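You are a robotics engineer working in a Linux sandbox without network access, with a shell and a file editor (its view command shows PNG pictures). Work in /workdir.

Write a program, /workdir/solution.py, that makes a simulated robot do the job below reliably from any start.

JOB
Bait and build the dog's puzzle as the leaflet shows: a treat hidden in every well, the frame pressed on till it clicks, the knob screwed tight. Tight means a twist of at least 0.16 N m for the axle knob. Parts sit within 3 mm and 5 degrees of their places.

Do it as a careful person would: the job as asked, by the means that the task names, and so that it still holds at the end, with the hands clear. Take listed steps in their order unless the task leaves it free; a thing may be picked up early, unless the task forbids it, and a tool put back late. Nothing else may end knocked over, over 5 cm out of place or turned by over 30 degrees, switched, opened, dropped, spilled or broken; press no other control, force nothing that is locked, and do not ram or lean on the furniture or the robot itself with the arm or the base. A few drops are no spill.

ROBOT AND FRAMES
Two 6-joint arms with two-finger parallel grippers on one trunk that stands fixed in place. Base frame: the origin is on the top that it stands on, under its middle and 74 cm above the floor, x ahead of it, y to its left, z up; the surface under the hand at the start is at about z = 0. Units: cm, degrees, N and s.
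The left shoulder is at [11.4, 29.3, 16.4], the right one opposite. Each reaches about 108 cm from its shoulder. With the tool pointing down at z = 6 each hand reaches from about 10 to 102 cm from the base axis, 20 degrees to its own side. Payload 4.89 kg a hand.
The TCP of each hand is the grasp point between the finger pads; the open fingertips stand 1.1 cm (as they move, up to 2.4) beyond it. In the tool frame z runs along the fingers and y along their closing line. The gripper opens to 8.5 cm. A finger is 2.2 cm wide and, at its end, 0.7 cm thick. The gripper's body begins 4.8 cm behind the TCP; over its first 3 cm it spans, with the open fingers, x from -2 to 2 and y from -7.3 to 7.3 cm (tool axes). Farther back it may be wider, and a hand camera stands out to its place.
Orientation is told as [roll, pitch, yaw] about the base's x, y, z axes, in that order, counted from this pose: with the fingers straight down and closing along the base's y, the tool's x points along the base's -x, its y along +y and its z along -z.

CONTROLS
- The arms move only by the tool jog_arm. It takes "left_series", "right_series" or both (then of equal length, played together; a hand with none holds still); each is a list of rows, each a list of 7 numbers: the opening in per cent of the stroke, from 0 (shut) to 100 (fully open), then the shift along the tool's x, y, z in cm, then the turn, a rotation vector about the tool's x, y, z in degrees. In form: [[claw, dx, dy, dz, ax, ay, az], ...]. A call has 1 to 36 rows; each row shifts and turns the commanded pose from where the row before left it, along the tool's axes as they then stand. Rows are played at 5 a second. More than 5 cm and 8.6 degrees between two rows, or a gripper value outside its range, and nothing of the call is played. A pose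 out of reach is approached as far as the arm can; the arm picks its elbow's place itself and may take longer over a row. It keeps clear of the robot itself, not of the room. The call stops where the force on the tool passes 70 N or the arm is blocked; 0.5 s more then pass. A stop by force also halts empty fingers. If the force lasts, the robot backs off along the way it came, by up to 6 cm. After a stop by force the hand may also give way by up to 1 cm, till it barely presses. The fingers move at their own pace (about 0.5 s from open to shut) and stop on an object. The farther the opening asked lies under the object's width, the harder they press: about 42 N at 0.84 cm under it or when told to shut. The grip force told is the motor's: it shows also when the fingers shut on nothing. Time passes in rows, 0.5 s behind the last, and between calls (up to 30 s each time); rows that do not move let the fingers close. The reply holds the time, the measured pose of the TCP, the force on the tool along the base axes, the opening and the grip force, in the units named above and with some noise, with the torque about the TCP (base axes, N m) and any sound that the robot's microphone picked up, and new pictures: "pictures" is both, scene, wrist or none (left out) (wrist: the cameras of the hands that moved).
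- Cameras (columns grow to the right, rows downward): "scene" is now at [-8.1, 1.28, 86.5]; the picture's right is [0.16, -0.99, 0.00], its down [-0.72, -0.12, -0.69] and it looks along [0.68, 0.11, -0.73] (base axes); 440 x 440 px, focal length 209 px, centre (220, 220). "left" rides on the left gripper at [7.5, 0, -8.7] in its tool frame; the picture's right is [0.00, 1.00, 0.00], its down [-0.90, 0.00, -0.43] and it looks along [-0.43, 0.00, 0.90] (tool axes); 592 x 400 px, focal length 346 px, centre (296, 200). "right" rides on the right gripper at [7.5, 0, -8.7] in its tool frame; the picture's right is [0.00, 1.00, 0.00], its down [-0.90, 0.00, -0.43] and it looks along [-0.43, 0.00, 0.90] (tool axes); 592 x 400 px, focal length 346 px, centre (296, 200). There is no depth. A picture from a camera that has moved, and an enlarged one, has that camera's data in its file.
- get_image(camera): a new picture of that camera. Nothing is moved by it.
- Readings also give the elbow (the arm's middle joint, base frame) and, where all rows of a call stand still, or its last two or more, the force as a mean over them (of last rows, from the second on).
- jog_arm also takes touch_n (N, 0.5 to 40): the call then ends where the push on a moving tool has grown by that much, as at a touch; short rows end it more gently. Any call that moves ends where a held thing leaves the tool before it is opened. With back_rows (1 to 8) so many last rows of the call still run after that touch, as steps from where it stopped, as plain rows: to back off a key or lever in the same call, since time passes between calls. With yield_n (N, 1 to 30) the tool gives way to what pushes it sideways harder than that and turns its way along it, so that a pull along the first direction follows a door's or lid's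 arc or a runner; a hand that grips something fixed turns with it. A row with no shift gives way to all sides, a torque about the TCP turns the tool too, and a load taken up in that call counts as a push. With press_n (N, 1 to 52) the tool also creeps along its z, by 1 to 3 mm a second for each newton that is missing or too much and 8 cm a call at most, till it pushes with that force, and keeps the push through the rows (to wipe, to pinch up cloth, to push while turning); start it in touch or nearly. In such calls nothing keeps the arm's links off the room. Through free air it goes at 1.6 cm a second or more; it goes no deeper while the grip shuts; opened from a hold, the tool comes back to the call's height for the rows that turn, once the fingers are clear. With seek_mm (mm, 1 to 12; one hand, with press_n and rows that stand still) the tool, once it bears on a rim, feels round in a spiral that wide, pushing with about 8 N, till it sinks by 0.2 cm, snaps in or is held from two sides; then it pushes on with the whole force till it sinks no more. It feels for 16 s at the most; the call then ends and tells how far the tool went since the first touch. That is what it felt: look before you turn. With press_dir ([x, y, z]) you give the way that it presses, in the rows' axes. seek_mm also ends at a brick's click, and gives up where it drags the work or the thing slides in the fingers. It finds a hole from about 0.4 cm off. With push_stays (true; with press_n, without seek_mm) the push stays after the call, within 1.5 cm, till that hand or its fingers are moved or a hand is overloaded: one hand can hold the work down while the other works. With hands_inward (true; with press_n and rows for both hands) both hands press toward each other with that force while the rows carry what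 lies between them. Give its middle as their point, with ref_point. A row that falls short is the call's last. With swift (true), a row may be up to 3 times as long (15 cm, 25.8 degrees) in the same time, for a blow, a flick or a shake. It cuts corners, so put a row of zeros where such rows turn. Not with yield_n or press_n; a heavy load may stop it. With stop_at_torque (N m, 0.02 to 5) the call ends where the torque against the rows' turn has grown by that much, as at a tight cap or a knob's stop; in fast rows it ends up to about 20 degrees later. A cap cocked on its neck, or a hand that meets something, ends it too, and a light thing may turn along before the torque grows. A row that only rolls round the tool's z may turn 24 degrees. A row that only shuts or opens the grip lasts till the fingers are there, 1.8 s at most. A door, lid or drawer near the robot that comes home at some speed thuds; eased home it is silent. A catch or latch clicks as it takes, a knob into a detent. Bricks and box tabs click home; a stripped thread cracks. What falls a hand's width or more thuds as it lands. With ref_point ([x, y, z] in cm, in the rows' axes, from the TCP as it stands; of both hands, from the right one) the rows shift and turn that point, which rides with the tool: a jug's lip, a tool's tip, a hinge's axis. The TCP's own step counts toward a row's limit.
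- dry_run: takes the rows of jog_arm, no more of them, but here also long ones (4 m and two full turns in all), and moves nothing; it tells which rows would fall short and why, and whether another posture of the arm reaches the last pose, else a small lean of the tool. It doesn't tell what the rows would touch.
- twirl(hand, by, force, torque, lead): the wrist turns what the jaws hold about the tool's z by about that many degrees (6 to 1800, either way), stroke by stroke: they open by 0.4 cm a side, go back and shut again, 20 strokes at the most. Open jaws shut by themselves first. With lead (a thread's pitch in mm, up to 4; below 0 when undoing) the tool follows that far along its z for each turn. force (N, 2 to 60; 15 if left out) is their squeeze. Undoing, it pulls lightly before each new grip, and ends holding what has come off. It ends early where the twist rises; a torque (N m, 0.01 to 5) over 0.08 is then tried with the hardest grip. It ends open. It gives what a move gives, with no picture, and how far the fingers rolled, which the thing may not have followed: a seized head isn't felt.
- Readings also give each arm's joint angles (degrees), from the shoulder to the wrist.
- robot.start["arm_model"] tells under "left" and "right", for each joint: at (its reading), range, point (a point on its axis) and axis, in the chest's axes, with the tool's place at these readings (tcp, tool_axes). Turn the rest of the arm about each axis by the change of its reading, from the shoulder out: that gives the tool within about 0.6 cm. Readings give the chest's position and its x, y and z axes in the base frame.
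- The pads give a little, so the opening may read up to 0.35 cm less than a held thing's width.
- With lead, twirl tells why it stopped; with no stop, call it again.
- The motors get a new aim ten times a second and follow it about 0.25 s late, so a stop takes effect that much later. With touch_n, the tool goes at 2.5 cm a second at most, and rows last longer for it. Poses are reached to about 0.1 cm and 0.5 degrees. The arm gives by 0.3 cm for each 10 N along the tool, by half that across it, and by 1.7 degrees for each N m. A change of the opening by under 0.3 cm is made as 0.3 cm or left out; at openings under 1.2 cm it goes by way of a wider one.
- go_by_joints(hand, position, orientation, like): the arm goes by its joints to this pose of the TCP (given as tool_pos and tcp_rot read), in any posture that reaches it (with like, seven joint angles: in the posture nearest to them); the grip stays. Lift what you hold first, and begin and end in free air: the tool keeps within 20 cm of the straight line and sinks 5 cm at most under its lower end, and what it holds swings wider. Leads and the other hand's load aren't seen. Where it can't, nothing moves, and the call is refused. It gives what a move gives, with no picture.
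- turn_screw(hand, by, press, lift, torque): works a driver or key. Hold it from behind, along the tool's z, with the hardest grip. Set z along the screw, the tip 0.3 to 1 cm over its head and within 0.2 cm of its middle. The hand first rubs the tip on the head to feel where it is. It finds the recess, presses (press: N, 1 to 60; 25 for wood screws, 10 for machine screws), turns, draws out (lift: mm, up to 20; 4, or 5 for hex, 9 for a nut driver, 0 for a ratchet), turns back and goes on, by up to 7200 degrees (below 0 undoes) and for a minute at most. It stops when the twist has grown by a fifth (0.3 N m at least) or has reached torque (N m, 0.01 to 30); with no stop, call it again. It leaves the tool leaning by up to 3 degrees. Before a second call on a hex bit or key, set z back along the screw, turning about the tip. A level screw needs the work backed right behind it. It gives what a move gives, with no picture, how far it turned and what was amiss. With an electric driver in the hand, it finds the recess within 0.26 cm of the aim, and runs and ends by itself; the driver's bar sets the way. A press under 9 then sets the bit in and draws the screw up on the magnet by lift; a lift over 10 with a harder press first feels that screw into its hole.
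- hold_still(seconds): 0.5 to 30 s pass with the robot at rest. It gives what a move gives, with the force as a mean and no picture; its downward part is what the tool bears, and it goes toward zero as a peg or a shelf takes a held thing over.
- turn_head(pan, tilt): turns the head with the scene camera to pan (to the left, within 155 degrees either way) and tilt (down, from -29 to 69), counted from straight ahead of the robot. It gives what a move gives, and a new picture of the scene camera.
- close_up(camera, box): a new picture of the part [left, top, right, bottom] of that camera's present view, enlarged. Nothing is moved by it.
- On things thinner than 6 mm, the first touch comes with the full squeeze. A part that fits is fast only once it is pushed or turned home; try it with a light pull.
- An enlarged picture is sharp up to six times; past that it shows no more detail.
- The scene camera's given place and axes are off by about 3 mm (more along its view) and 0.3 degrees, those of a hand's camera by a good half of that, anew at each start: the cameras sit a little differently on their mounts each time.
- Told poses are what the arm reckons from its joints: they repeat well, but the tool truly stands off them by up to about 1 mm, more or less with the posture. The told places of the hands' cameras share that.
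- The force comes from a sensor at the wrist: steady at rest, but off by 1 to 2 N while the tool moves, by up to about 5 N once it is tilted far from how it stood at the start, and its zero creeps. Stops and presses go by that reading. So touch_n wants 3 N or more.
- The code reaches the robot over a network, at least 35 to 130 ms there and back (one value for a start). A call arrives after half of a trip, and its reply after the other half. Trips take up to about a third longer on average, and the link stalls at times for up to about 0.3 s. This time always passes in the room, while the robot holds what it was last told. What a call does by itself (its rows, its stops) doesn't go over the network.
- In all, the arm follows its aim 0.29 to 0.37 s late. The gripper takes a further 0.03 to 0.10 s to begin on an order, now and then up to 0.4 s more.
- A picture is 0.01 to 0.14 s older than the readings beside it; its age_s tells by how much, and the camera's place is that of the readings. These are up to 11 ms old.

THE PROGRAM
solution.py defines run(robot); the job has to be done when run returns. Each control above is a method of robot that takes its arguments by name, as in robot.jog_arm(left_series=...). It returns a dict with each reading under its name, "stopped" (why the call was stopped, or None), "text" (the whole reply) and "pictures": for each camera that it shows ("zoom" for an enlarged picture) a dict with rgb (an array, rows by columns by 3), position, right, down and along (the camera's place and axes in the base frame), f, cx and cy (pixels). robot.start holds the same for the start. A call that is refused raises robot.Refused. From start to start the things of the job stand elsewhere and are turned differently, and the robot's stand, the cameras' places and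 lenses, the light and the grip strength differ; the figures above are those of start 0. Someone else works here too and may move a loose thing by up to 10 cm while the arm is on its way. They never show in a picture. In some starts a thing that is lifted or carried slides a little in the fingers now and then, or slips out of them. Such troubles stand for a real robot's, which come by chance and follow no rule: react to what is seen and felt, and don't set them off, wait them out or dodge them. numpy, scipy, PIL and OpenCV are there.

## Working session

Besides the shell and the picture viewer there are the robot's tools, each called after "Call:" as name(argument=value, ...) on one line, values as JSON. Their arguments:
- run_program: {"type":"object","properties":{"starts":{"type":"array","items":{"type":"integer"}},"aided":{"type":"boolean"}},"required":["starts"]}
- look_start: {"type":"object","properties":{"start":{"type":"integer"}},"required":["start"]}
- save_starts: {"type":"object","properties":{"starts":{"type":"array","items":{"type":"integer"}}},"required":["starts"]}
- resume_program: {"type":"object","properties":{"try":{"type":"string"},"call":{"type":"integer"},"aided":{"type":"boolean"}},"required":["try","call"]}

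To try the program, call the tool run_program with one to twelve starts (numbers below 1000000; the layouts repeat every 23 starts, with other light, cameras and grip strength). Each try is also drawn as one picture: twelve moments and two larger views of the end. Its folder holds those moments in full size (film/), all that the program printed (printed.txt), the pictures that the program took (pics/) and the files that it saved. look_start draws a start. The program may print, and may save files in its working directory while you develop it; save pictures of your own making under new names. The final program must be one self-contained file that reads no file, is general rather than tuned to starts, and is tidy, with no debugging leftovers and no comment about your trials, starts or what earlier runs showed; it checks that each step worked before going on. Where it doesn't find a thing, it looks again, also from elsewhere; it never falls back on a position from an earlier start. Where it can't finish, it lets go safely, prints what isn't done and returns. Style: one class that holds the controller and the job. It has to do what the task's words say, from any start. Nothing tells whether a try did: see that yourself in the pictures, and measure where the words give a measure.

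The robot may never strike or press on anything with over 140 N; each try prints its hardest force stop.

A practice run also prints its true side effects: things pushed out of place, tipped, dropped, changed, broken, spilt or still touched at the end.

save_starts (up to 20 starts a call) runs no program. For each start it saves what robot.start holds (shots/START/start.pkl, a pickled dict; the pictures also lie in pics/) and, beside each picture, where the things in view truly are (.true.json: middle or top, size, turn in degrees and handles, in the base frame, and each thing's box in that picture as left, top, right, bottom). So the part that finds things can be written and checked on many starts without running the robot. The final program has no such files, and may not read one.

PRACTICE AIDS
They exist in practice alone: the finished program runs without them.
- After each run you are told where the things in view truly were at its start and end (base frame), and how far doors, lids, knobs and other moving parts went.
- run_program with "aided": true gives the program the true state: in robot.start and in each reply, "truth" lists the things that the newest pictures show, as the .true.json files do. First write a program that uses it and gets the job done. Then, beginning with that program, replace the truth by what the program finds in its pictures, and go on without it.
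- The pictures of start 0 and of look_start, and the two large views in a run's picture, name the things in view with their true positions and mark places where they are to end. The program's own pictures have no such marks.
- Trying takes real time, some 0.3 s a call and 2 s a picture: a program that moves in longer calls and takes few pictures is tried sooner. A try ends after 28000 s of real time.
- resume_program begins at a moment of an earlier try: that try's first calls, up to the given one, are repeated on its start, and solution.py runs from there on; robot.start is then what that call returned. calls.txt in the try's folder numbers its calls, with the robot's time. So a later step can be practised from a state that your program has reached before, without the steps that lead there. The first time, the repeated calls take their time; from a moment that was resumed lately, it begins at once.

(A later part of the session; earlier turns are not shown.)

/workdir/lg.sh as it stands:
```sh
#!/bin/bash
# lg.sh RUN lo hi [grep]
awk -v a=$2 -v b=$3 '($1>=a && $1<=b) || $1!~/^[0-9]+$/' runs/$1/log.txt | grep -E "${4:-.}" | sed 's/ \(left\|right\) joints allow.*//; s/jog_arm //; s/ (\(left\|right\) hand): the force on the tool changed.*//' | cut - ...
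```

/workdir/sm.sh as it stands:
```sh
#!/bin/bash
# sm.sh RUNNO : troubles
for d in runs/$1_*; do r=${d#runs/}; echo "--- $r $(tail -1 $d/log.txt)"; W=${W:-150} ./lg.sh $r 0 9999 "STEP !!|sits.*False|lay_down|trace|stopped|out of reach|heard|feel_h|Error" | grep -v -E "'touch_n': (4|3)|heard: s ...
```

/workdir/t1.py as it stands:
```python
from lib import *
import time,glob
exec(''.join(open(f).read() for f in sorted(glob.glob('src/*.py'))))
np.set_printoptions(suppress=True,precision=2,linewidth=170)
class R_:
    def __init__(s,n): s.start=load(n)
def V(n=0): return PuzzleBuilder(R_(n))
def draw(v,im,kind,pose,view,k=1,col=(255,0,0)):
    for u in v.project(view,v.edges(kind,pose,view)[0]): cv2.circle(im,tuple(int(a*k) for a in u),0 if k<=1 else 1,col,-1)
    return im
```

```bash
cd /workdir && for d in runs/023_*; do echo $d; ls $d | tr '\n' ' '; ls $d/pics 2>/dev/null | wc -l; done; ./sm.sh 023 | cut -c1-170 | head -120; cat ov.py; cat ov2.py
```

```text
runs/023_start48
calls.txt dbg.pkl film film.png log.txt pics printed.txt solution.py 818
runs/023_start53
calls.txt dbg.pkl film film.png log.txt pics printed.txt solution.py 798
runs/023_start61
calls.txt dbg.pkl film film.png log.txt pics printed.txt solution.py 832
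--- 023_start48 2028 2293.0 END
  45   60.2 STEP !! Setback("the easel doesn't follow the hand")
  56   80.8 STEP !! Setback("the easel doesn't follow the hand")
 344  400.5  STEP !! TEST DROP slider f=0.83 <45.71 2.09 6.93 y0.1 t0.1>
 346  402.8 STEP !! Setback('the slider has slipped from the fingers')
 360  413.0 sits(slider <-5.00 0.00 0.00 y0.0 t0.0>) -> False 
 370  419.5  trace((slider <45.72 2.11 6.93 y0.1 t0.1> 1.00)) -> (slider <45.74 2.17 3.62 y0.1 t13.1> 0.76) 
 410  459.2 sits(slider <5.00 0.00 0.00 y0.0 t0.0>) -> False 
 478  545.3  * {} pos[50.07, -2.07, 7.54] F[0.2, 0.7, 0.0] w3.99 g0.2 stopped in row 4 (right hand): the he
 505  574.7  STEP !! TEST DROP cone f=0.57 <47.54 8.41 6.18 y-0.1 t0.1>
 507  577.0 STEP !! Setback('the cone has slipped from the fingers')
 521  586.9 sits(cone <5.80 8.20 -0.70 y0.0 t0.0>) -> False 
 531  593.9  trace((cone <47.53 8.42 6.19 y-0.1 t0.2> 1.00)) -> (cone <47.55 8.45 3.14 y0.8 t0.6> 0.74)  cpu1.7
 571  631.3 sits(cone <0.00 10.80 -0.70 y0.0 t0.0>) -> False 
 588  649.1  STEP !! TEST DROP cone f=0.72 <46.51 12.43 6.20 y-0.6 t0.2>
 590  651.4 STEP !! Setback('the cone has slipped from the fingers')
 604  661.3 sits(cone <0.00 10.80 -0.70 y0.0 t0.0>) -> False 
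 614  668.3  trace((cone <46.52 12.55 6.20 y-0.1 t0.2> 1.00)) -> None  cpu2.0
 650  691.4 STEP !! Setback('the cone is askew in the fingers')
 656  699.6 lay_down() -> None 
 668  707.3 sits(cone <0.00 10.80 -0.70 y0.0 t0.0>) -> False 
 715  751.7 sits(cone <-5.80 8.20 -0.70 y0.0 t0.0>) -> False 
 736  773.1 STEP !! Setback('the cone is askew in the fingers')
 742  783.3 lay_down() -> None 
 754  791.6 sits(cone <-5.80 8.20 -0.70 y0.0 t0.0>) -> False 
 848  900.2  STEP !! TEST DROP treat f=0.30 <50.99 22.56 10.18 y-0.1 t0.1>
 850  902.5 STEP !! Setback('the treat has slipped from the fingers')
 864  913.9 sits(treat <1.60 -9.00 0.60 y0.0 t0.0>) -> False 
 874  921.7  trace((treat <50.99 22.56 10.19 y-0.1 t0.1> 1.00)) -> (treat <51.01 22.64 0.90 y-7.6 t4.0> 0.87)  cpu1.6
 923  977.6  STEP !! TEST DROP yellow cup f=0.68 <46.81 -17.81 11.88 y-0.1 t0.6>
 924  977.6  * {} pos[45.85, -17.96, 14.55] F[-0.4, 0.9, -0.7] w4.86 g0.1 heard: thud
 925  980.1 STEP !! Setback('the yellow cup has slipped from the fingers')
 939  989.8 sits(yellow cup <-1.70 -8.96 2.00 y0.0 t0.0>) -> False 
 949  997.0  trace((yellow cup <46.80 -17.94 11.89 y-0.1 t0.4> 1.00)) -> None  cpu2.8
1014 1071.3 STEP !! Unfinished('no loose yellow cup is in sight')
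1014 1071.3 STEP !! GAVE UP Unfinished('no loose yellow cup is in sight')
1026 1080.4 sits(treat <1.60 -9.00 2.60 y0.0 t0.0>) -> False 
1055 1114.4  STEP !! TEST DROP treat f=0.13 <67.68 34.75 12.23 y-104.5 t31.1>
1056 1114.4  * {} pos[68.08, 36.1, 14.54] F[-0.5, 0.6, 0.9] w3.34 g0.1 heard: thud
1057 1116.7 STEP !! Setback('the treat has slipped from the fingers')
1071 1128.9 sits(treat <1.60 -9.00 2.60 y0.0 t0.0>) -> False 
1081 1137.5  trace((treat <67.68 34.75 12.24 y-104.5 t31.1> 1.00)) -> (treat <67.81 34.26 0.92 y-96.2 t17.6> 0.87)  cpu1.8
1094 1153.0 STEP !! Setback('the treat is askew in the fingers')
1100 1161.4 lay_down() -> None 
1112 1170.7 sits(treat <1.60 -9.00 2.60 y0.0 t0.0>) -> False 
1164 1225.9  * {'touch_n': 5} pos[42.57, -24.46, 5.58] F[0.1, 0.2, 0.5] w5.51 g0.3 stopped in row 5
1165 1228.5 STEP !! Setback('something is in the way of the lid')
1178 1237.4  * {'touch_n': 5} pos[42.49, -24.47, 5.56] F[0.6, 0.7, 1.1] w5.51 g0.0 stopped in row 5
1179 1239.7 STEP !! Setback('something is in the way of the lid')
1192 1248.5  * {'touch_n': 5} pos[42.53, -24.51, 5.6] F[1.0, 0.1, 1.1] w5.51 g0.2 stopped in row 5
1193 1251.1 STEP !! Setback('something is in the way of the lid')
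1206 1260.2  * {'touch_n': 5} pos[42.43, -24.48, 5.53] F[-0.1, 1.0, 0.3] w5.51 g0.3 stopped in row 5
1207 1262.6 STEP !! Setback('something is in the way of the lid')
1220 1270.9  * {'touch_n': 5} pos[42.56, -24.45, 5.56] F[-0.3, 0.4, 1.3] w5.51 g0.3 stopped in row 5
1221 1273.5 STEP !! Setback('something is in the way of the lid')
1234 1282.5  * {'touch_n': 5} pos[42.6, -24.45, 5.58] F[-0.3, 1.3, 2.0] w5.55 g0.7 stopped in row 5
1235 1284.9 STEP !! Setback('something is in the way of the lid')
1248 1293.8  * {'touch_n': 5} pos[42.57, -24.52, 5.56] F[-0.4, -0.1, 1.5] w5.51 g0.0 stopped in row 5
1249 1296.5 STEP !! Setback('something is in the way of the lid')
1262 1305.5  * {'touch_n': 5} pos[42.52, -24.47, 5.56] F[0.3, 0.0, 1.0] w5.51 g0.1 stopped in row 5
1263 1307.8 STEP !! Setback('something is in the way of the lid')
1263 1307.8 STEP !! GAVE UP Setback('something is in the way of the lid')
1285 1333.6  STEP !! TEST DROP ring f=0.75 <47.53 -19.46 11.93 y-0.0 t0.9>
1287 1335.9 STEP !! Setback('the ring has slipped from the fingers')
1301 1345.8 sits(ring <-5.18 -8.96 5.00 y0.0 t0.0>) -> False 
1311 1352.9  trace((ring <47.54 -19.47 11.92 y-0.0 t0.8> 1.00)) -> (ring <48.51 -17.56 2.79 y0.1 t77.0> 0.68)  cpu1.7
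1314 1359.5  pick !! the arm was stopped on its way
1314 1359.5 STEP !! Setback('the arm was stopped on its way')
1326 1368.1 sits(ring <-5.18 -8.96 5.00 y0.0 t0.0>) -> False 
1336 1375.6  trace((ring <48.51 -17.56 2.79 y0.1 t77.0> 0.68)) -> (ring <48.25 -17.61 2.99 y-2.5 t77.4> 0.55) 
1341 1382.1 STEP !! Setback("the ring isn't where it was")
1353 1390.7 sits(ring <-5.18 -8.96 5.00 y0.0 t0.0>) -> False 
1363 1398.0  trace((ring <48.25 -17.61 2.99 y-2.5 t77.4> 0.55)) -> (ring <48.10 -19.35 1.81 y-13.4 t91.9> 0.52) 
1369 1404.3 STEP !! Setback("the ring isn't where it was")
1381 1412.7 sits(ring <-5.18 -8.96 5.00 y0.0 t0.0>) -> False 
1391 1419.9  trace((ring <48.10 -19.35 1.81 y-13.4 t91.9> 0.52)) -> (ring <49.88 -17.18 1.69 y-6.2 t84.4> 0.57) 
1391 1419.9 STEP !! Setback('there is no room to take the ring')
1403 1429.3 sits(ring <-5.18 -8.96 5.00 y0.0 t0.0>) -> False 
1413 1436.8  trace((ring <49.88 -17.18 1.69 y-6.2 t84.4> 0.57)) -> (ring <51.70 -19.50 2.69 y-24.4 t89.3> 0.56) 
1420 1444.7  * {'touch_n': 5} pos[51.42, -21.39, 5.91] F[1.5, -2.1, 5.4] w4.37 g0.7 stopped in row 6
1421 1448.0 STEP !! Setback('something is in the way of the ring')
1433 1456.4 sits(ring <-5.18 -8.96 5.00 y0.0 t0.0>) -> False 
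1443 1464.0  trace((ring <51.70 -19.50 2.69 y-24.4 t89.3> 0.56)) -> (ring <49.56 -19.45 2.79 y-17.2 t90.7> 0.58) 
1450 1472.4  * {'touch_n': 5} pos[49.9, -21.53, 7.24] F[2.0, -0.5, 2.9] w4.37 g0.1 stopped in row 2
1451 1474.3 STEP !! Setback('something is in the way of the ring')
1463 1482.7 sits(ring <-5.18 -8.96 5.00 y0.0 t0.0>) -> False 
1473 1490.0  trace((ring <49.56 -19.45 2.79 y-17.2 t90.7> 0.58)) -> (ring <51.57 -19.24 2.65 y-18.1 t95.0> 0.53) 
1478 1497.1 STEP !! Setback("the ring isn't where it was")
1478 1497.1 STEP !! GAVE UP Setback("the ring isn't where it was")
1502 1524.7  STEP !! TEST DROP knob f=0.33 <58.72 -33.85 11.89 y31.1 t0.3>
1503 1524.7  * {} pos[58.73, -33.83, 14.6] F[0.8, 0.3, 1.0] w4.03 g0.0 heard: thud
1504 1527.0 STEP !! Setback('the knob has slipped from the fingers')
1516 1536.7  trace((knob <58.73 -33.86 11.90 y31.1 t0.3> 1.00)) -> (knob <60.45 -38.58 0.40 y66.3 t8.0> 0.57)  cpu1.6
1538 1562.6  * twirl pos[44.68, -11.12, 13.0] F[0.8, 0.8
1538 1584.2 STEP !! Setback("the knob doesn't take the thread")
1548 1591.4  trace((knob <44.79 -11.05 9.94 y90.1 t0.2> 1.00)) -> None  cpu1.9
1567 1612.1 STEP !! Setback('there is no room to take the knob')
1578 1622.4 STEP !! Setback('there is no room to take the knob')
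1600 1646.6 STEP !! Setback('the knob is askew in the fingers')
1607 1656.4 lay_down() -> None 
1636 1687.7 STEP !! Setback("the knob isn't where it was")
1683 1907.0  * twirl pos[44.75, -11.01, 11.98] F[-0.1, 1
1688 1928.5  feel_height(<44.83 -11.02 11.20 y0.1 t0.1>) -> 0.19 
1724 1972.7  STEP !! TEST DROP pin f=0.68 <50.40 -15.66 9.71 y-0.0 t0.1>
1726 1975.0 STEP !! Setback('the pin has slipped from the fingers')
1751 2002.0 sits(pin <-1.70 -8.96 -1.00 y0.0 t0.0>) -> False 
1761 2009.3  trace((pin <50.41 -15.67 9.71 y0.5 t0.1> 1.00)) -> None  cpu1.6
1780 2028.7 STEP !! Setback('there is no room to take the pin')
1803 2056.7 sits(pin <-1.70 -8.96 -1.00 y0.0 t0.0>) -> False 
1819 2069.7 STEP !! Setback('there is no room to take the pin')
1842 2098.0 sits(pin <-1.70 -8.96 -1.00 y0.0 t0.0>) -> False 
1858 2112.2 STEP !! Setback('there is no room to take the pin')
1881 2140.4 sits(pin <-1.70 -8.96 -1.00 y0.0 t0.0>) -> False 
1897 2153.2 STEP !! Setback('there is no room to take the pin')
1920 2181.7 sits(pin <-1.70 -8.96 -1.00 y0.0 t0.0>) -> False 
1936 2194.6 STEP !! Setback('there is no room to take the pin')
1959 2222.7 sits(pin <-1.70 -8.96 -1.00 y0.0 t0.0>) -> False 
1975 2235.4 STEP !! Setback('there is no room to take the pin')
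1998 2264.1 sits(pin <-1.70 -8.96 -1.00 y0.0 t0.0>) -> False 
2014 2276.8 STEP !! Setback('there is no room to take the pin')
"""ov.py RUN [from to] [callers]: overlay of fits"""
from t1 import *
def loadrun(d):
    D=pickle.load(open(f'runs/{d}/dbg.pkl','rb')); D['d']=d; return D
def pic(D,n):
    fs=sorted(glob.glob(f"runs/{D['d']}/pics/*.png"),key=lambda g:int(g.split('/')[-1].split('_')[0]))
    ns=[k for k,r in D['replies'].items() if r[0] in('get_image','close_up','turn_head')]
    return loadpic(fs[len(fs)-len(ns)+ns.index(n)])
def at(D,n):
    b=PuzzleBuilder.__new__(PuzzleBuilder); b.__dict__.update(pickle.loads(D['states'][n]))
    for k in('loose','placed','mistaken'): setattr(b,k,[Part(*p) for p in getattr(b,k)])
    if b.load: b.load=Load(*b.load)
    return b
def viewat(D,n,cam=None):
    b=at(D,n); return b.develop(pic(D,n),cam or b.hand)
def montage(ims,cols=5,name='pics/z1.png'):
    ims=ims+[ims[0]*0]*(-len(ims)%cols); save(name,np.vstack([np.hstack(ims[i:i+cols]) for i in range(0,len(ims),cols)]))
def tile(D,n,cam,kind,pose,label,W=370):
    b=at(D,n); p=pic(D,n); view=b.develop(p,cam); k=min(W/p['rgb'].shape[1],W/1.48/p['rgb'].shape[0])
    im=p['rgb'].copy(); e=cv2.morphologyEx(view['free'],cv2.MORPH_GRADIENT,np.ones((2,2)))>0; im[e]=(0,160,255)
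    im=cv2.resize(im,None,fx=k,fy=k,interpolation=cv2.INTER_AREA)
    for u in b.project(view,b.edges(kind,pose,view)[0]): cv2.circle(im,tuple(int((a*k-.5)*16) for a in u),10,(255,0,255) if kind in('treat','orange cup','yellow cup','lid','base','ring') else (0,255,0),-1,cv2.LINE_AA,4)
    c=np.zeros((int(W/1.48)+1,W,3),np.uint8); c[:im.shape[0],:im.shape[1]]=im; cv2.putText(c,f'{n} {label}',(3,13),0,.45,(0,255,255)); return c
if __name__=='__main__':
    import os; os.system('rm -f pics/z1.png'); ims=[]; lo,hi=map(int,sys.argv[2:4]); sel=sys.argv[4:]
    for d in sys.argv[1].split(','):
        D=loadrun(d)
        for who,kind,pose,views in D['fits']:
            if sel and not any(all(w in (who,kind) for w in q.split('+')) for q in sel): continue
            ims+=[(D,v['n'],v['cam'],kind,pose,d[-7:]+' '+who) for v in views if lo<=v['n']<=hi]
    ims=ims[:30]; W,cols=(592,min(3,len(ims))) if len(ims)<=9 else (370,5)
    montage([tile(*i,W=W) for i in ims],cols)
"""ov2.py RUN:lo-hi[:kind] ... -> last fit per picture"""
from ov import *
out=[]
for a in sys.argv[1:]:
    d,r,*k=a.split(':'); lo,hi=map(int,r.split('-')); D=loadrun(d); ims=[]
    for who,kind,pose,views in D['fits']:
        if (kind in k if k else kind not in('base','mat')):
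            ims+=[(v['n'],(D,v['n'],v['cam'],kind,pose,d[-7:]+' '+who)) for v in views if lo<=v['n']<=hi]
    out+=list(dict(ims).values())
out=out[:20]; montage([tile(*i) for i in out],min(4,len(out)))
```

```bash
cd /workdir && du -sh runs/023_* && ./sm.sh 023 | cut -c1-150 | grep -v "sits(" | sed -n '85,260p' | awk '!s[substr($0,13)]++' | head -90; python3 ov2.py 023_start48:940-1014:"yellow cup" 023_start48:1302-1395:ring
```

```text
138M	runs/023_start48
147M	runs/023_start53
148M	runs/023_start61
1726 1975.0 STEP !! Setback('the pin has slipped from the fingers')
1761 2009.3  trace((pin <50.41 -15.67 9.71 y0.5 t0.1> 1.00)) -> None  cpu1.6
1780 2028.7 STEP !! Setback('there is no room to take the pin')
2014 2276.8 STEP !! GAVE UP Setback('there is no room to take the pin')
--- 023_start53 1951 2827.7 END
 123  162.1 STEP !! Setback("the treat isn't where it was")
 321  398.3  STEP !! TEST DROP slider f=1.00 <44.92 7.98 7.06 y0.1 t0.2>
 323  400.8 STEP !! Setback('the slider has slipped from the fingers')
 440  549.1  STEP !! TEST DROP cone f=0.85 <53.43 19.09 6.18 y-0.0 t0.5>
 442  551.7 STEP !! Setback('the cone has slipped from the fingers')
 466  571.2  trace((cone <53.44 19.11 6.18 y-0.0 t0.6> 1.00)) -> (cone <53.37 19.01 3.18 y-0.4 t0.2> 0.62)  cpu1.6
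 523  634.1  STEP !! TEST DROP cone f=0.31 <37.38 30.18 6.19 y-0.0 t0.1>
 549  656.6  trace((cone <37.39 30.17 6.18 y-0.0 t0.1> 1.00)) -> (cone <37.46 30.14 0.96 y3.4 t0.6> 0.68)  cpu2.0
 609  723.5 STEP !! Setback('the cone is askew in the fingers')
 615  732.9 lay_down() -> None 
 723  869.0  STEP !! TEST DROP treat f=0.86 <51.37 6.30 10.23 y-90.5 t27.2>
 725  871.5 STEP !! Setback('the treat has slipped from the fingers')
 749  893.6  trace((treat <51.50 6.34 10.24 y-90.5 t27.3> 1.00)) -> (treat <50.95 8.42 3.85 y-80.5 t22.3> 0.57)  cpu1.7
 763  909.6 STEP !! Setback('the treat is askew in the fingers')
 839  998.4  STEP !! TEST DROP yellow cup f=0.66 <46.66 -8.24 11.88 y0.1 t0.2>
 840  998.4  * {} pos[45.58, -8.27, 14.56] F[0.6, 0.3, 0.0] w4.91 g0.1 heard: thud
 841 1001.0 STEP !! Setback('the yellow cup has slipped from the fingers')
 865 1020.0  trace((yellow cup <46.67 -8.24 11.88 y0.1 t0.2> 1.00)) -> (yellow cup <46.61 -9.03 2.02 y-2.0 t22.5> 0.53)  cpu2.1
 865 1020.0 STEP !! Setback('there is no room to take the yellow cup')
 887 1038.1  trace((yellow cup <46.61 -9.03 2.02 y-2.0 t22.5> 0.53)) -> None  cpu1.5
 954 1123.3 STEP !! Unfinished('no loose yellow cup is in sight')
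 954 1123.3 STEP !! GAVE UP Unfinished('no loose yellow cup is in sight')
 977 1147.1  STEP !! TEST DROP lid f=0.18 <44.26 -12.14 11.84 y0.1 t0.3>
 978 1147.1  * {} pos[43.33, -12.11, 14.22] F[0.2, 0.9, -0.1] w4.91 g0.1 heard: thud
 979 1149.6 STEP !! Setback('the lid has slipped from the fingers')
1003 1169.5  trace((lid <44.26 -12.13 11.84 y0.1 t0.3> 1.00)) -> None  cpu2.2
1063 1245.8  STEP !! TEST DROP ring f=0.73 <47.69 -6.91 11.88 y0.1 t0.0>
1065 1248.3 STEP !! Setback('the ring has slipped from the fingers')
1089 1267.7  trace((ring <47.70 -6.94 11.88 y0.1 t0.5> 1.00)) -> (ring <45.85 -7.46 2.29 y2.8 t93.1> 0.65)  cpu1.7
1094 1275.7 STEP !! Setback("the ring isn't where it was")
1116 1293.3  trace((ring <45.85 -7.46 2.29 y2.8 t93.1> 0.65)) -> (ring <48.40 -7.80 2.28 y12.2 t89.7> 0.84) 
1119 1300.2  pick !! the arm was stopped on its way
1119 1300.2 STEP !! Setback('the arm was stopped on its way')
1141 1317.7  trace((ring <48.40 -7.80 2.28 y12.2 t89.7> 0.84)) -> (ring <48.38 -7.83 2.34 y10.1 t89.9> 0.89) 
1148 1326.9  * {'touch_n': 5} pos[48.87, -9.97, 7.52] F[0.6, 1.2, -0.2] w5.25 g0.1 stopped in row 3
1149 1328.1  * {} pos[48.88, -11.0, 10.49] F[0.5, 1.5, -0.4] w4.33 g0.1 stopped in row 1 (right hand): the
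1149 1329.0 STEP !! Setback('something is in the way of the ring')
1171 1346.7  trace((ring <48.38 -7.83 2.34 y10.1 t89.9> 0.89)) -> (ring <48.38 -7.81 2.30 y14.3 t89.9> 0.86) 
1198 1372.7  trace((ring <48.38 -7.81 2.30 y14.3 t89.9> 0.86)) -> (ring <48.40 -7.81 2.30 y15.9 t89.9> 0.84) 
1225 1399.0  trace((ring <48.40 -7.81 2.30 y15.9 t89.9> 0.84)) -> (ring <48.38 -7.82 2.26 y15.2 t89.9> 0.84) 
1252 1424.2  trace((ring <48.38 -7.82 2.26 y15.2 t89.9> 0.84)) -> (ring <48.37 -7.82 2.29 y14.1 t90.0> 0.86) 
1257 1431.8 STEP !! GAVE UP Setback("the ring isn't where it was")
1287 1468.4 STEP !! Setback('the knob is askew in the fingers')
1310 1497.6  STEP !! TEST DROP knob f=0.45 <46.09 -17.02 12.02 y-14.8 t0.0>
1311 1497.6  * {} pos[46.09, -17.04, 14.81] F[0.2, 0.7, -0.5] w4.03 g0.2 heard: thud
1312 1500.1 STEP !! Setback('the knob has slipped from the fingers')
1324 1511.4  trace((knob <46.09 -17.01 12.01 y-14.8 t0.0> 1.00)) -> None  cpu2.5
1342 1532.4 STEP !! Setback('there is no room to take the knob')
1378 1646.8  * twirl pos[44.9, -0.91, 12.41] F[0.2, 0.7, 
1378 1668.8 STEP !! Setback("the knob doesn't take the thread")
1388 1677.2  trace((knob <44.87 -0.99 9.94 y45.1 t0.1> 1.00)) -> None  cpu1.8
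1519 2086.4  * twirl pos[44.81, -0.98, 12.41] F[-0.3, -0.1,
1529 2138.0  trace((knob <44.80 -0.98 9.94 y0.2 t0.1> 1.00)) -> None  cpu2.0
1596 2374.1  * twirl pos[44.69, -1.01, 11.91] F[0.1, 1.8,
1601 2421.8  feel_height(<44.84 -1.00 11.21 y0.3 t0.0>) -> 0.19 
1637 2468.8  STEP !! TEST DROP pin f=0.80 <49.65 -4.00 9.71 y0.1 t0.1>
1674 2509.4  trace((pin <49.64 -3.99 9.71 y0.1 t0.2> 1.00)) -> None  cpu1.6
--- 023_start61 1980 2126.6 END
 346  407.1  STEP !! TEST DROP slider f=0.83 <45.74 11.98 7.08 y0.1 t0.1>
 372  428.0  trace((slider <45.74 11.99 7.08 y0.1 t0.1> 1.00)) -> (slider <45.75 12.02 3.59 y-0.3 t13.4> 0.75)  cpu1.6
 480  557.7  * {} pos[50.06, 7.85, 7.08] F[-0.1, -0.2, 1.9] w4.0 g0.0 stopped in row 2 (right hand): the held t
 507  588.9  STEP !! TEST DROP cone f=0.20 <40.34 15.05 6.17 y-0.1 t0.3>
 533  610.3  trace((cone <40.41 15.04 6.17 y-0.1 t0.3> 1.00)) -> None  cpu1.9
 596  675.5  STEP !! TEST DROP cone f=0.61 <46.48 29.18 6.22 y-0.1 t0.1>
 622  695.8  trace((cone <46.50 29.14 6.21 y-0.1 t0.2> 1.00)) -> (cone <46.52 29.08 1.03 y-1.1 t0.2> 0.77)  cpu1.7
 681  758.2 STEP !! Setback('there is no room to take the cone')
 842  887.4 STEP !! GAVE UP Setback('there is no room to take the cone')
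 910  980.2  STEP !! TEST DROP treat f=0.61 <56.21 19.33 10.27 y89.8 t43.4>
 936 1003.7  trace((treat <56.22 19.33 10.27 y89.7 t43.4> 1.00)) -> (treat <56.33 18.93 3.65 y96.2 t30.3> 0.77) 
1026 1103.8  STEP !! TEST DROP yellow cup f=0.35 <45.22 -15.06 11.93 y-0.2 t0.3>
1027 1103.8  * {} pos[44.23, -15.06, 14.57] F[0.6, 0.9, 0.9] w4.88 g0.1 heard: thud
1052 1124.5  trace((yellow cup <45.22 -15.06 11.92 y-0.2 t0.2> 1.00)) -> (yellow cup <45.24 -15.18 2.35 y-3.0 t1.4> 0.65)  cpu2.4
1114 1199.6  STEP !! TEST DROP treat f=0.42 <62.02 27.97 12.22 y-0.1 t0.1>
1115 1199.6  * {} pos[62.03, 27.93, 14.96] F[-0.1, 0.4, -1.9] w3.39 g0.0 heard: thud
1140 1221.5  trace((treat <62.02 27.95 12.21 y-0.1 t0.1> 1.00)) -> (treat <62.06 27.97 0.98 y5.0 t18.3> 0.87)  cpu1.9
1225 1315.0  STEP !! TEST DROP lid f=0.19 <44.32 -11.95 11.95 y-0.2 t0.5>
1226 1315.0  * {} pos[43.33, -11.97, 14.33] F[0.1, 1.9, 1.2] w4.93 g0.1 heard: thud
1251 1335.7  trace((lid <44.32 -11.95 11.93 y-0.2 t0.6> 1.00)) -> (lid <44.17 -12.04 1.24 y-0.4 t1.0> 0.67)  cpu2.1
1271 1360.3  * {'touch_n': 6, 'yield_n': 2} pos[47.03, -0.99, 11.1] F[1.1, 1.9, 2.3] w4.03 g37.0 stopped in ro
1272 1364.3  * {'touch_n': 6, 'yield_n': 2} pos[47.12, -0.98, 11.0] F[2.4, 1.7, 1.5] w4.03 g36.6 stopped in ro
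1275 1368.9 STEP !! Setback('the lid is askew in the fingers')
1309 1401.8  * {} pos[43.66, -12.11, 6.52] F[0.7, 2.0, 0.0] w3.07 g0.1 stopped in row 4 (right hand): the h
1334 1422.8  trace((lid <44.64 -12.21 4.05 y-0.3 t0.3> 1.00)) -> (lid <44.16 -12.11 1.14 y-0.6 t0.3> 0.72)  cpu1.7
1354 1446.9  * {'touch_n': 6, 'yield_n': 2} pos[47.25, -0.99, 10.73] F[2.5, 1.7, 0.3] w4.08 g37.6 stopped i
1396 1492.3  STEP !! TEST DROP ring f=0.65 <49.64 -7.03 11.99 y-0.2 t0.1>
```

View /workdir/pics/z1.png

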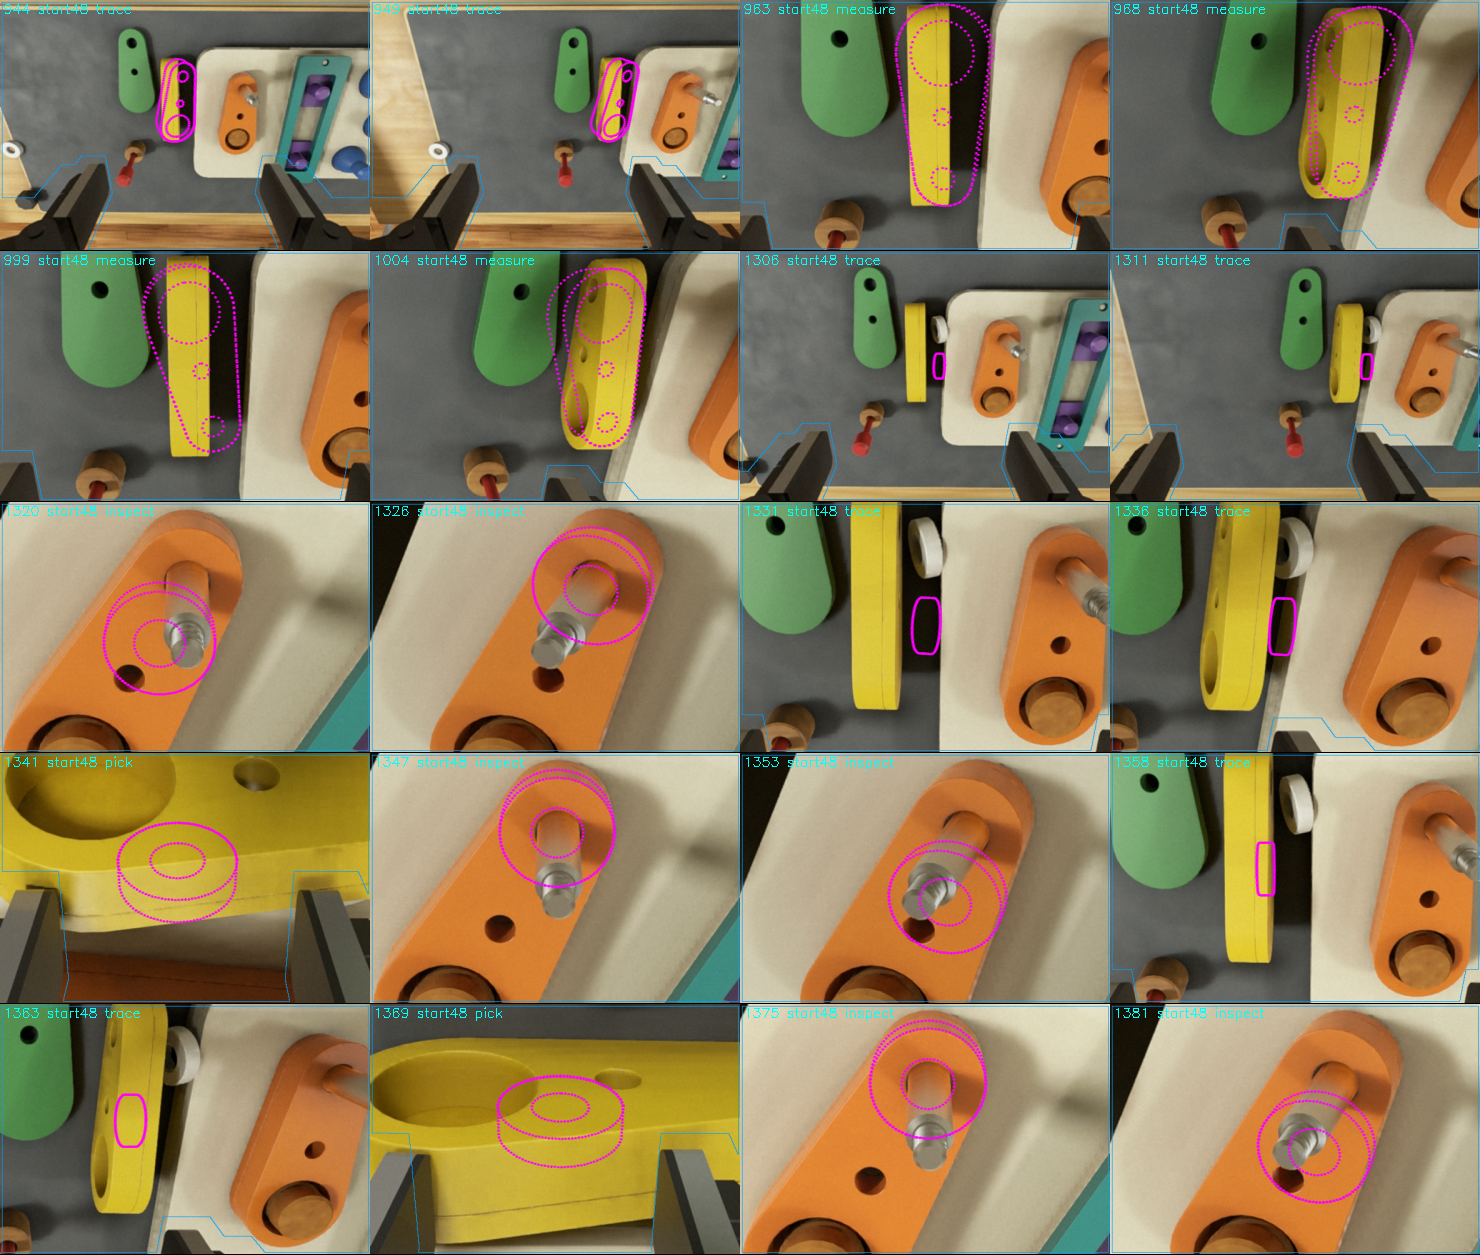

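```bash
cd /workdir && W=220 ./lg.sh 023_start48 0 72; ./sm.sh 023 | cut -c1-170 | grep -v "sits(" | sed -n '/1396 1492/,$p' | awk '!s[substr($0,13)]++' | head -30
```

```text
   0    0.0 === STEP -4 finding the work place
   2    0.0  best_fit(base  (V2)) -> (base <49.32 -2.18 3.20 y0.2 t0.0> 0.85) 
   2    0.0 find_base() -> None 
   6    5.5  best_fit(easel  (V6)) -> (easel <28.71 -0.44 0.00 y-6.9 t0.0> 0.64) 
   6    5.5 find_easel() -> None 
   6    5.5 === STEP -3 finding the parts on the right
  26   30.3 calibrate() -> None (0.14 -0.17 0.28)(-0.03 -0.13 -0.06)<50.00 -2.02 3.20 y0.0 t0.0>
  30   35.7  fit(mat <52.32 -2.17 1.00 y0.2 t0.0> (V30)) -> <52.58 -1.99 1.00 y0.1 t0.0> 
  34   41.0  fit(mat <52.58 -1.99 1.00 y0.1 t0.0> (V34)) -> <52.68 -1.92 1.00 y-0.1 t0.0> 
  34   41.0 survey() -> None con 36.4 11.1 0.74; sli 49.4 21.4 0.90; fra 65.0 -32.3 0.49; lid 43.6 -24.6 0.70; yel 43.6 -31.9 0.67; ora 40.6 -41.2 0.57; pin 55.6 -25.9 0.81; tre 57.7 17.7 0.75; rin 55.6 -44.9 0.54; kno 6
  34   41.0 === STEP -2 making room for the left arm
  37   46.5  * {'touch_n': 5} pos[12.88, -8.09, 25.95] rot[-29.9, 0.1, 83.3] F[0.7, -0.5, -1.3] T[0.07, -0.03, 0.0] w6.04 g0.0 
  45   60.2   best_fit(easel  (V45)) -> (easel <27.56 2.67 0.00 y-6.9 t0.0> 0.51) 
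  45   60.2  find_easel() -> None 
  45   60.2  slide_easel !! the easel doesn't follow the hand
  45   60.2 STEP !! Setback("the easel doesn't follow the hand")
  45   60.2 === STEP -2 making room for the left arm
  48   66.9  * {'touch_n': 5} pos[11.63, -4.93, 25.84] rot[-30.0, -0.2, 83.1] F[0.0, -0.9, -0.5] T[0.13, -0.06, 0.04] w6.04 g0.1 
  56   80.8   best_fit(easel  (V56)) -> (easel <27.74 -2.51 0.00 y-7.1 t0.0> 0.63) 
  56   80.8  find_easel() -> None 
  56   80.8  slide_easel !! the easel doesn't follow the hand
  56   80.8 STEP !! Setback("the easel doesn't follow the hand")
  56   80.8 === STEP -2 making room for the left arm
  59   85.7  * {'touch_n': 5} pos[11.86, -10.15, 25.93] rot[-30.1, -0.1, 82.9] F[0.1, -0.7, -0.4] T[0.12, -0.05, 0.04] w6.0 g0.2 
  67   99.8   best_fit(easel  (V67)) -> (easel <28.19 0.01 0.00 y-7.4 t0.0> 0.64) 
  67   99.8  find_easel() -> None 
  67   99.8 slide_easel(<28.50 0.00 0.00 y-7.1 t0.0>) -> None 
  67   99.8 === STEP -1 finding the parts on the left
1396 1492.3  STEP !! TEST DROP ring f=0.65 <49.64 -7.03 11.99 y-0.2 t0.1>
1398 1494.7 STEP !! Setback('the ring has slipped from the fingers')
1422 1512.2  trace((ring <49.64 -7.02 11.99 y-0.1 t0.1> 1.00)) -> (ring <49.60 -9.66 1.08 y-1.4 t6.0> 0.74)  cpu1.8
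1433 1524.7 STEP !! Setback('the ring is askew in the fingers')
1439 1533.0 lay_down() -> None 
1535 1637.3  STEP !! TEST DROP knob f=0.88 <45.94 -5.53 11.89 y21.7 t0.1>
1536 1637.3  * {} pos[45.83, -5.49, 14.52] F[1.3, 1.7, 0.4] w4.08 g0.0 heard: thud
1537 1639.7 STEP !! Setback('the knob has slipped from the fingers')
1549 1652.0  trace((knob <45.92 -5.51 11.88 y21.8 t0.5> 1.00)) -> (knob <47.72 -5.32 4.07 y4.7 t28.2> 0.47)  cpu2.0
1552 1658.2  pick !! the arm was stopped on its way
1552 1658.2 STEP !! Setback('the arm was stopped on its way')
1562 1666.0  trace((knob <47.72 -5.32 4.07 y4.7 t28.2> 0.47)) -> None 
1573 1674.7 STEP !! Setback('there is no room to take the knob')
1628 1726.2 STEP !! GAVE UP Setback('there is no room to take the knob')
1656 1766.1  STEP !! TEST DROP pin f=0.89 <49.09 -2.69 9.76 y-0.1 t0.1>
1658 1768.5 STEP !! Setback('the pin has slipped from the fingers')
1693 1805.0  trace((pin <49.09 -2.70 9.76 y-0.1 t0.1> 1.00)) -> None  cpu1.5
1719 1830.6 STEP !! Setback('there is no room to take the pin')
1953 2088.1 STEP !! GAVE UP Setback('there is no room to take the pin')
```

```bash
cd /workdir && python3 ov2.py 023_start53:855-900:"yellow cup" 023_start53:1080-1150:ring 023_start53:1660-1720:pin
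```

```text
(no output)
```

View /workdir/pics/z1.png

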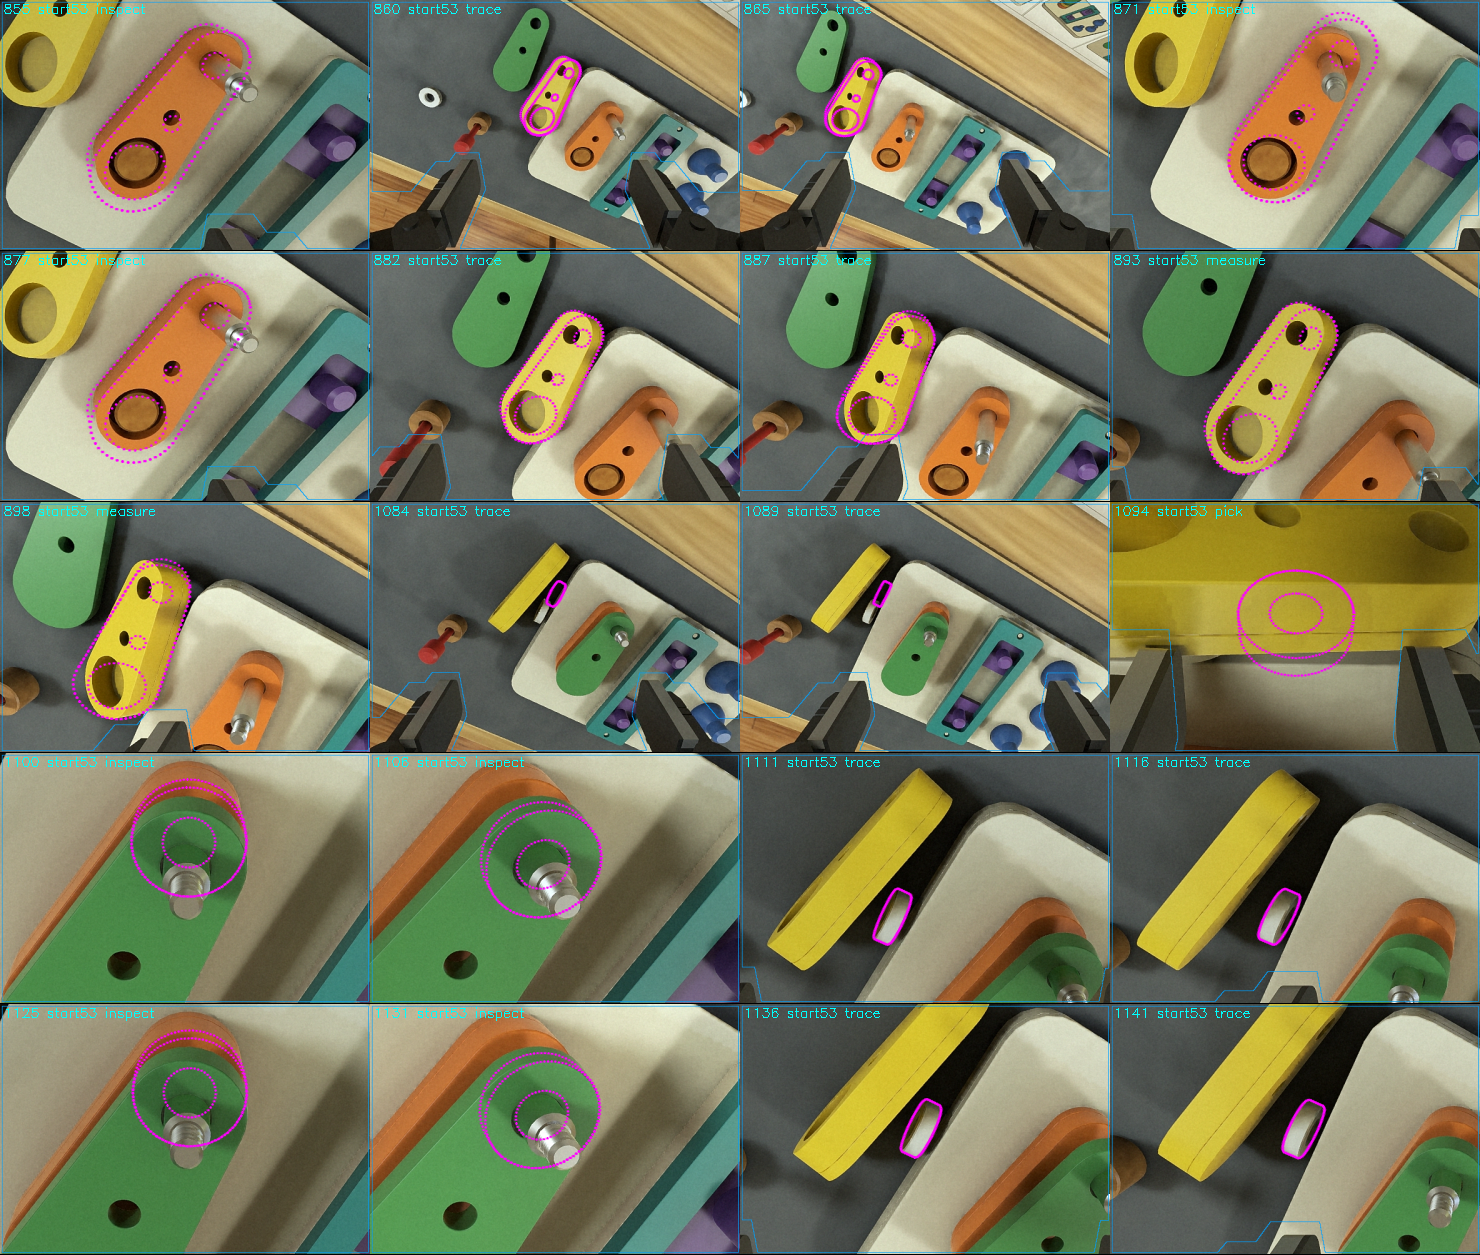

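```bash
cd /workdir && for f in runs/01[2-9]_*/log.txt runs/022_*/log.txt; do grep -n "has slipped\|the held thing\|left the tool\|thud" $f | grep -v "w3.9\|w4.0 \|w4.01" | head -4 | cut -c1-230 | sed "s|^|$(echo $f | cut -d/ -f2) |"; done
```

```text
014_start4 243: 423  486.3  * jog_arm {} pos[45.07, 12.9, 7.43] rot[0.0, 0.0, 0.2] F[-0.4, 0.4, -0.1] T[-0.06, -0.06, 0.0] w3.88 g0.0 stopped in row 4 (right hand): the held thing left the tool; the commanded pose is now the measured one
017_start23 431: 704  841.5  * jog_arm {'touch_n': 4} pos[60.41, -30.04, 4.43] rot[0.0, -30.0, 0.3] F[-1.1, 1.6, -0.2] T[-0.23, -0.14, -0.14] w1.76 g0.2 stopped in row 12 (right hand): the held thing left the tool; the commanded pose is now t
017_start23 432: 704  844.6  lay_down !! the ring has slipped from the fingers
017_start24 262: 441  510.9  * jog_arm {} pos[50.02, 2.94, 7.15] rot[-0.3, 0.0, 0.1] F[0.7, -0.2, 2.8] T[0.05, 0.15, 0.01] w3.89 g0.5 stopped in row 2 (right hand): the held thing left the tool; the commanded pose is now the measured one
017_start36 236: 402  471.9  * jog_arm {} pos[49.94, 8.05, 14.27] rot[-0.3, -0.3, -0.1] F[-0.3, -0.4, 0.5] T[0.09, -0.05, 0.02] w4.84 g0.1 stopped in row 12 (right hand): the held thing left the tool; the commanded pose is now the measured on
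017_start36 237: 402  474.9  insert !! the frame has slipped from the fingers
017_start36 238: 402  474.9 STEP !! Setback('the frame has slipped from the fingers')
017_start36 442: 715  804.2  * jog_arm {} pos[54.6, 13.35, 11.45] rot[0.0, 0.5, -17.5] F[0.5, 0.6, -0.8] T[-0.09, 0.09, 0.01] w2.2 g0.0 stopped in row 11 (left hand): the held thing left the tool; the commanded pose is now the measured one
017_start37 75: 155  190.2  * jog_arm {} pos[57.54, 34.03, 3.65] rot[0.1, 0.0, 0.2] F[0.2, 0.1, 0.2] T[0.03, 0.04, 0.02] w2.28 g0.0 stopped in row 2 (left hand): the held thing left the tool; the commanded pose is now the measured one
017_start37 254: 427  509.3  * jog_arm {} pos[64.57, -21.9, 6.08] rot[-0.4, 0.5, 89.7] F[-0.1, 0.3, 0.2] T[-0.05, -0.02, -0.02] w4.84 g0.2 stopped in row 3 (right hand): the held thing left the tool; the commanded pose is now the measured one
017_start37 255: 427  510.9  pick !! the frame has slipped from the fingers
017_start37 256: 427  510.9 STEP !! Setback('the frame has slipped from the fingers')
017_start43 234: 395  470.1  * jog_arm {} pos[50.15, 13.02, 7.14] rot[0.2, -0.2, 0.2] F[-0.1, 1.2, 1.0] T[-0.13, 0.01, 0.02] w3.88 g0.2 stopped in row 5 (right hand): the held thing left the tool; the commanded pose is now the measured one
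018_start24 54: 130  157.7   * jog_arm {} pos[63.86, 29.35, 3.65] rot[0.1, 0.0, 0.4] F[0.1, 0.0, 0.7] T[0.02, 0.0, 0.0] w3.19 g3.2 stopped in row 2 (left hand): the held thing left the tool; the commanded pose is now the measured one
018_start27 129: 252  290.5   * jog_arm {} pos[58.82, 39.35, 3.67] rot[0.0, -0.3, 14.9] F[-0.8, 0.1, 0.0] T[-0.02, -0.13, 0.0] w2.43 g2.2 stopped in row 2 (left hand): the held thing left the tool; the commanded pose is now the measured one
018_start27 266: 452  521.1  * jog_arm {} pos[45.05, 12.98, 7.33] rot[-0.1, -0.2, 0.0] F[-1.1, -0.6, -0.2] T[0.09, -0.15, -0.01] w3.89 g0.1 stopped in row 5 (right hand): the held thing left the tool; the commanded pose is now the measured on
018_start37 174: 314  375.7   * jog_arm {} pos[49.45, 49.35, 3.66] rot[-0.3, 0.1, 30.1] F[0.3, 0.4, 0.2] T[-0.02, 0.02, 0.04] w2.39 g0.0 stopped in row 2 (left hand): the held thing left the tool; the commanded pose is now the measured one
018_start37 260: 448  537.2  * jog_arm {} pos[52.95, 1.78, 14.3] rot[-0.1, -0.3, 18.8] F[1.0, -0.2, 0.7] T[0.04, 0.13, -0.04] w4.84 g0.2 heard: thud / stopped in row 10 (right hand): the held thing left the tool; the commanded pose is now the
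018_start37 261: 448  539.8  insert !! the frame has slipped from the fingers
018_start37 262: 448  539.8 STEP !! Setback('the frame has slipped from the fingers')
018_start40 102: 208  242.2   * jog_arm {} pos[64.44, 30.27, 3.68] rot[-0.4, -0.1, 0.0] F[0.4, 0.6, 0.3] T[-0.1, 0.08, 0.01] w2.4 g0.1 stopped in row 2 (left hand): the held thing left the tool; the commanded pose is now the measured one
018_start40 178: 328  380.5   * jog_arm {} pos[49.3, 39.08, 3.64] rot[0.0, 0.0, 14.8] F[0.9, -0.3, -0.4] T[0.04, 0.14, 0.0] w2.64 g0.0 stopped in row 2 (left hand): the held thing left the tool; the commanded pose is now the measured one
018_start40 192: 362  421.3   * jog_arm {} pos[61.34, 43.09, 2.75] rot[0.0, 39.2, 89.9] F[0.7, -0.1, -0.5] T[-0.06, 0.08, -0.03] w2.76 g0.1 stopped in row 2 (left hand): the held thing left the tool; the commanded pose is now the measured one
018_start40 230: 427  497.9  * jog_arm {} pos[49.48, 21.95, 9.01] rot[0.1, 0.1, 0.4] F[0.9, 0.3, -1.5] T[-0.06, 0.15, -0.02] w0.6 g0.0 stopped in row 1 (left hand): the held thing left the tool; the commanded pose is now the measured one
022_start44 267: 448  519.5  * jog_arm {} pos[49.96, 7.93, 7.04] rot[-0.1, 0.0, 0.0] F[-0.1, 1.6, 1.4] T[-0.26, 0.01, 0.01] w3.86 g0.3 stopped in row 3 (right hand): the held thing left the tool; the commanded pose is now the measured one
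022_start52 239: 410  487.1  * jog_arm {} pos[50.08, -1.91, 7.15] rot[0.0, 0.0, 0.0] F[0.5, -0.3, 2.7] T[0.1, 0.11, 0.02] w3.63 g0.7 stopped in row 3 (right hand): the held thing left the tool; the commanded pose is now the measured one
022_start55 269: 444  498.4  * jog_arm {} pos[50.17, 8.02, 7.15] rot[0.0, 0.0, 0.3] F[-0.4, 0.4, 2.4] T[-0.09, -0.03, -0.02] w3.64 g0.1 stopped in row 3 (right hand): the held thing left the tool; the commanded pose is now the measured one
```

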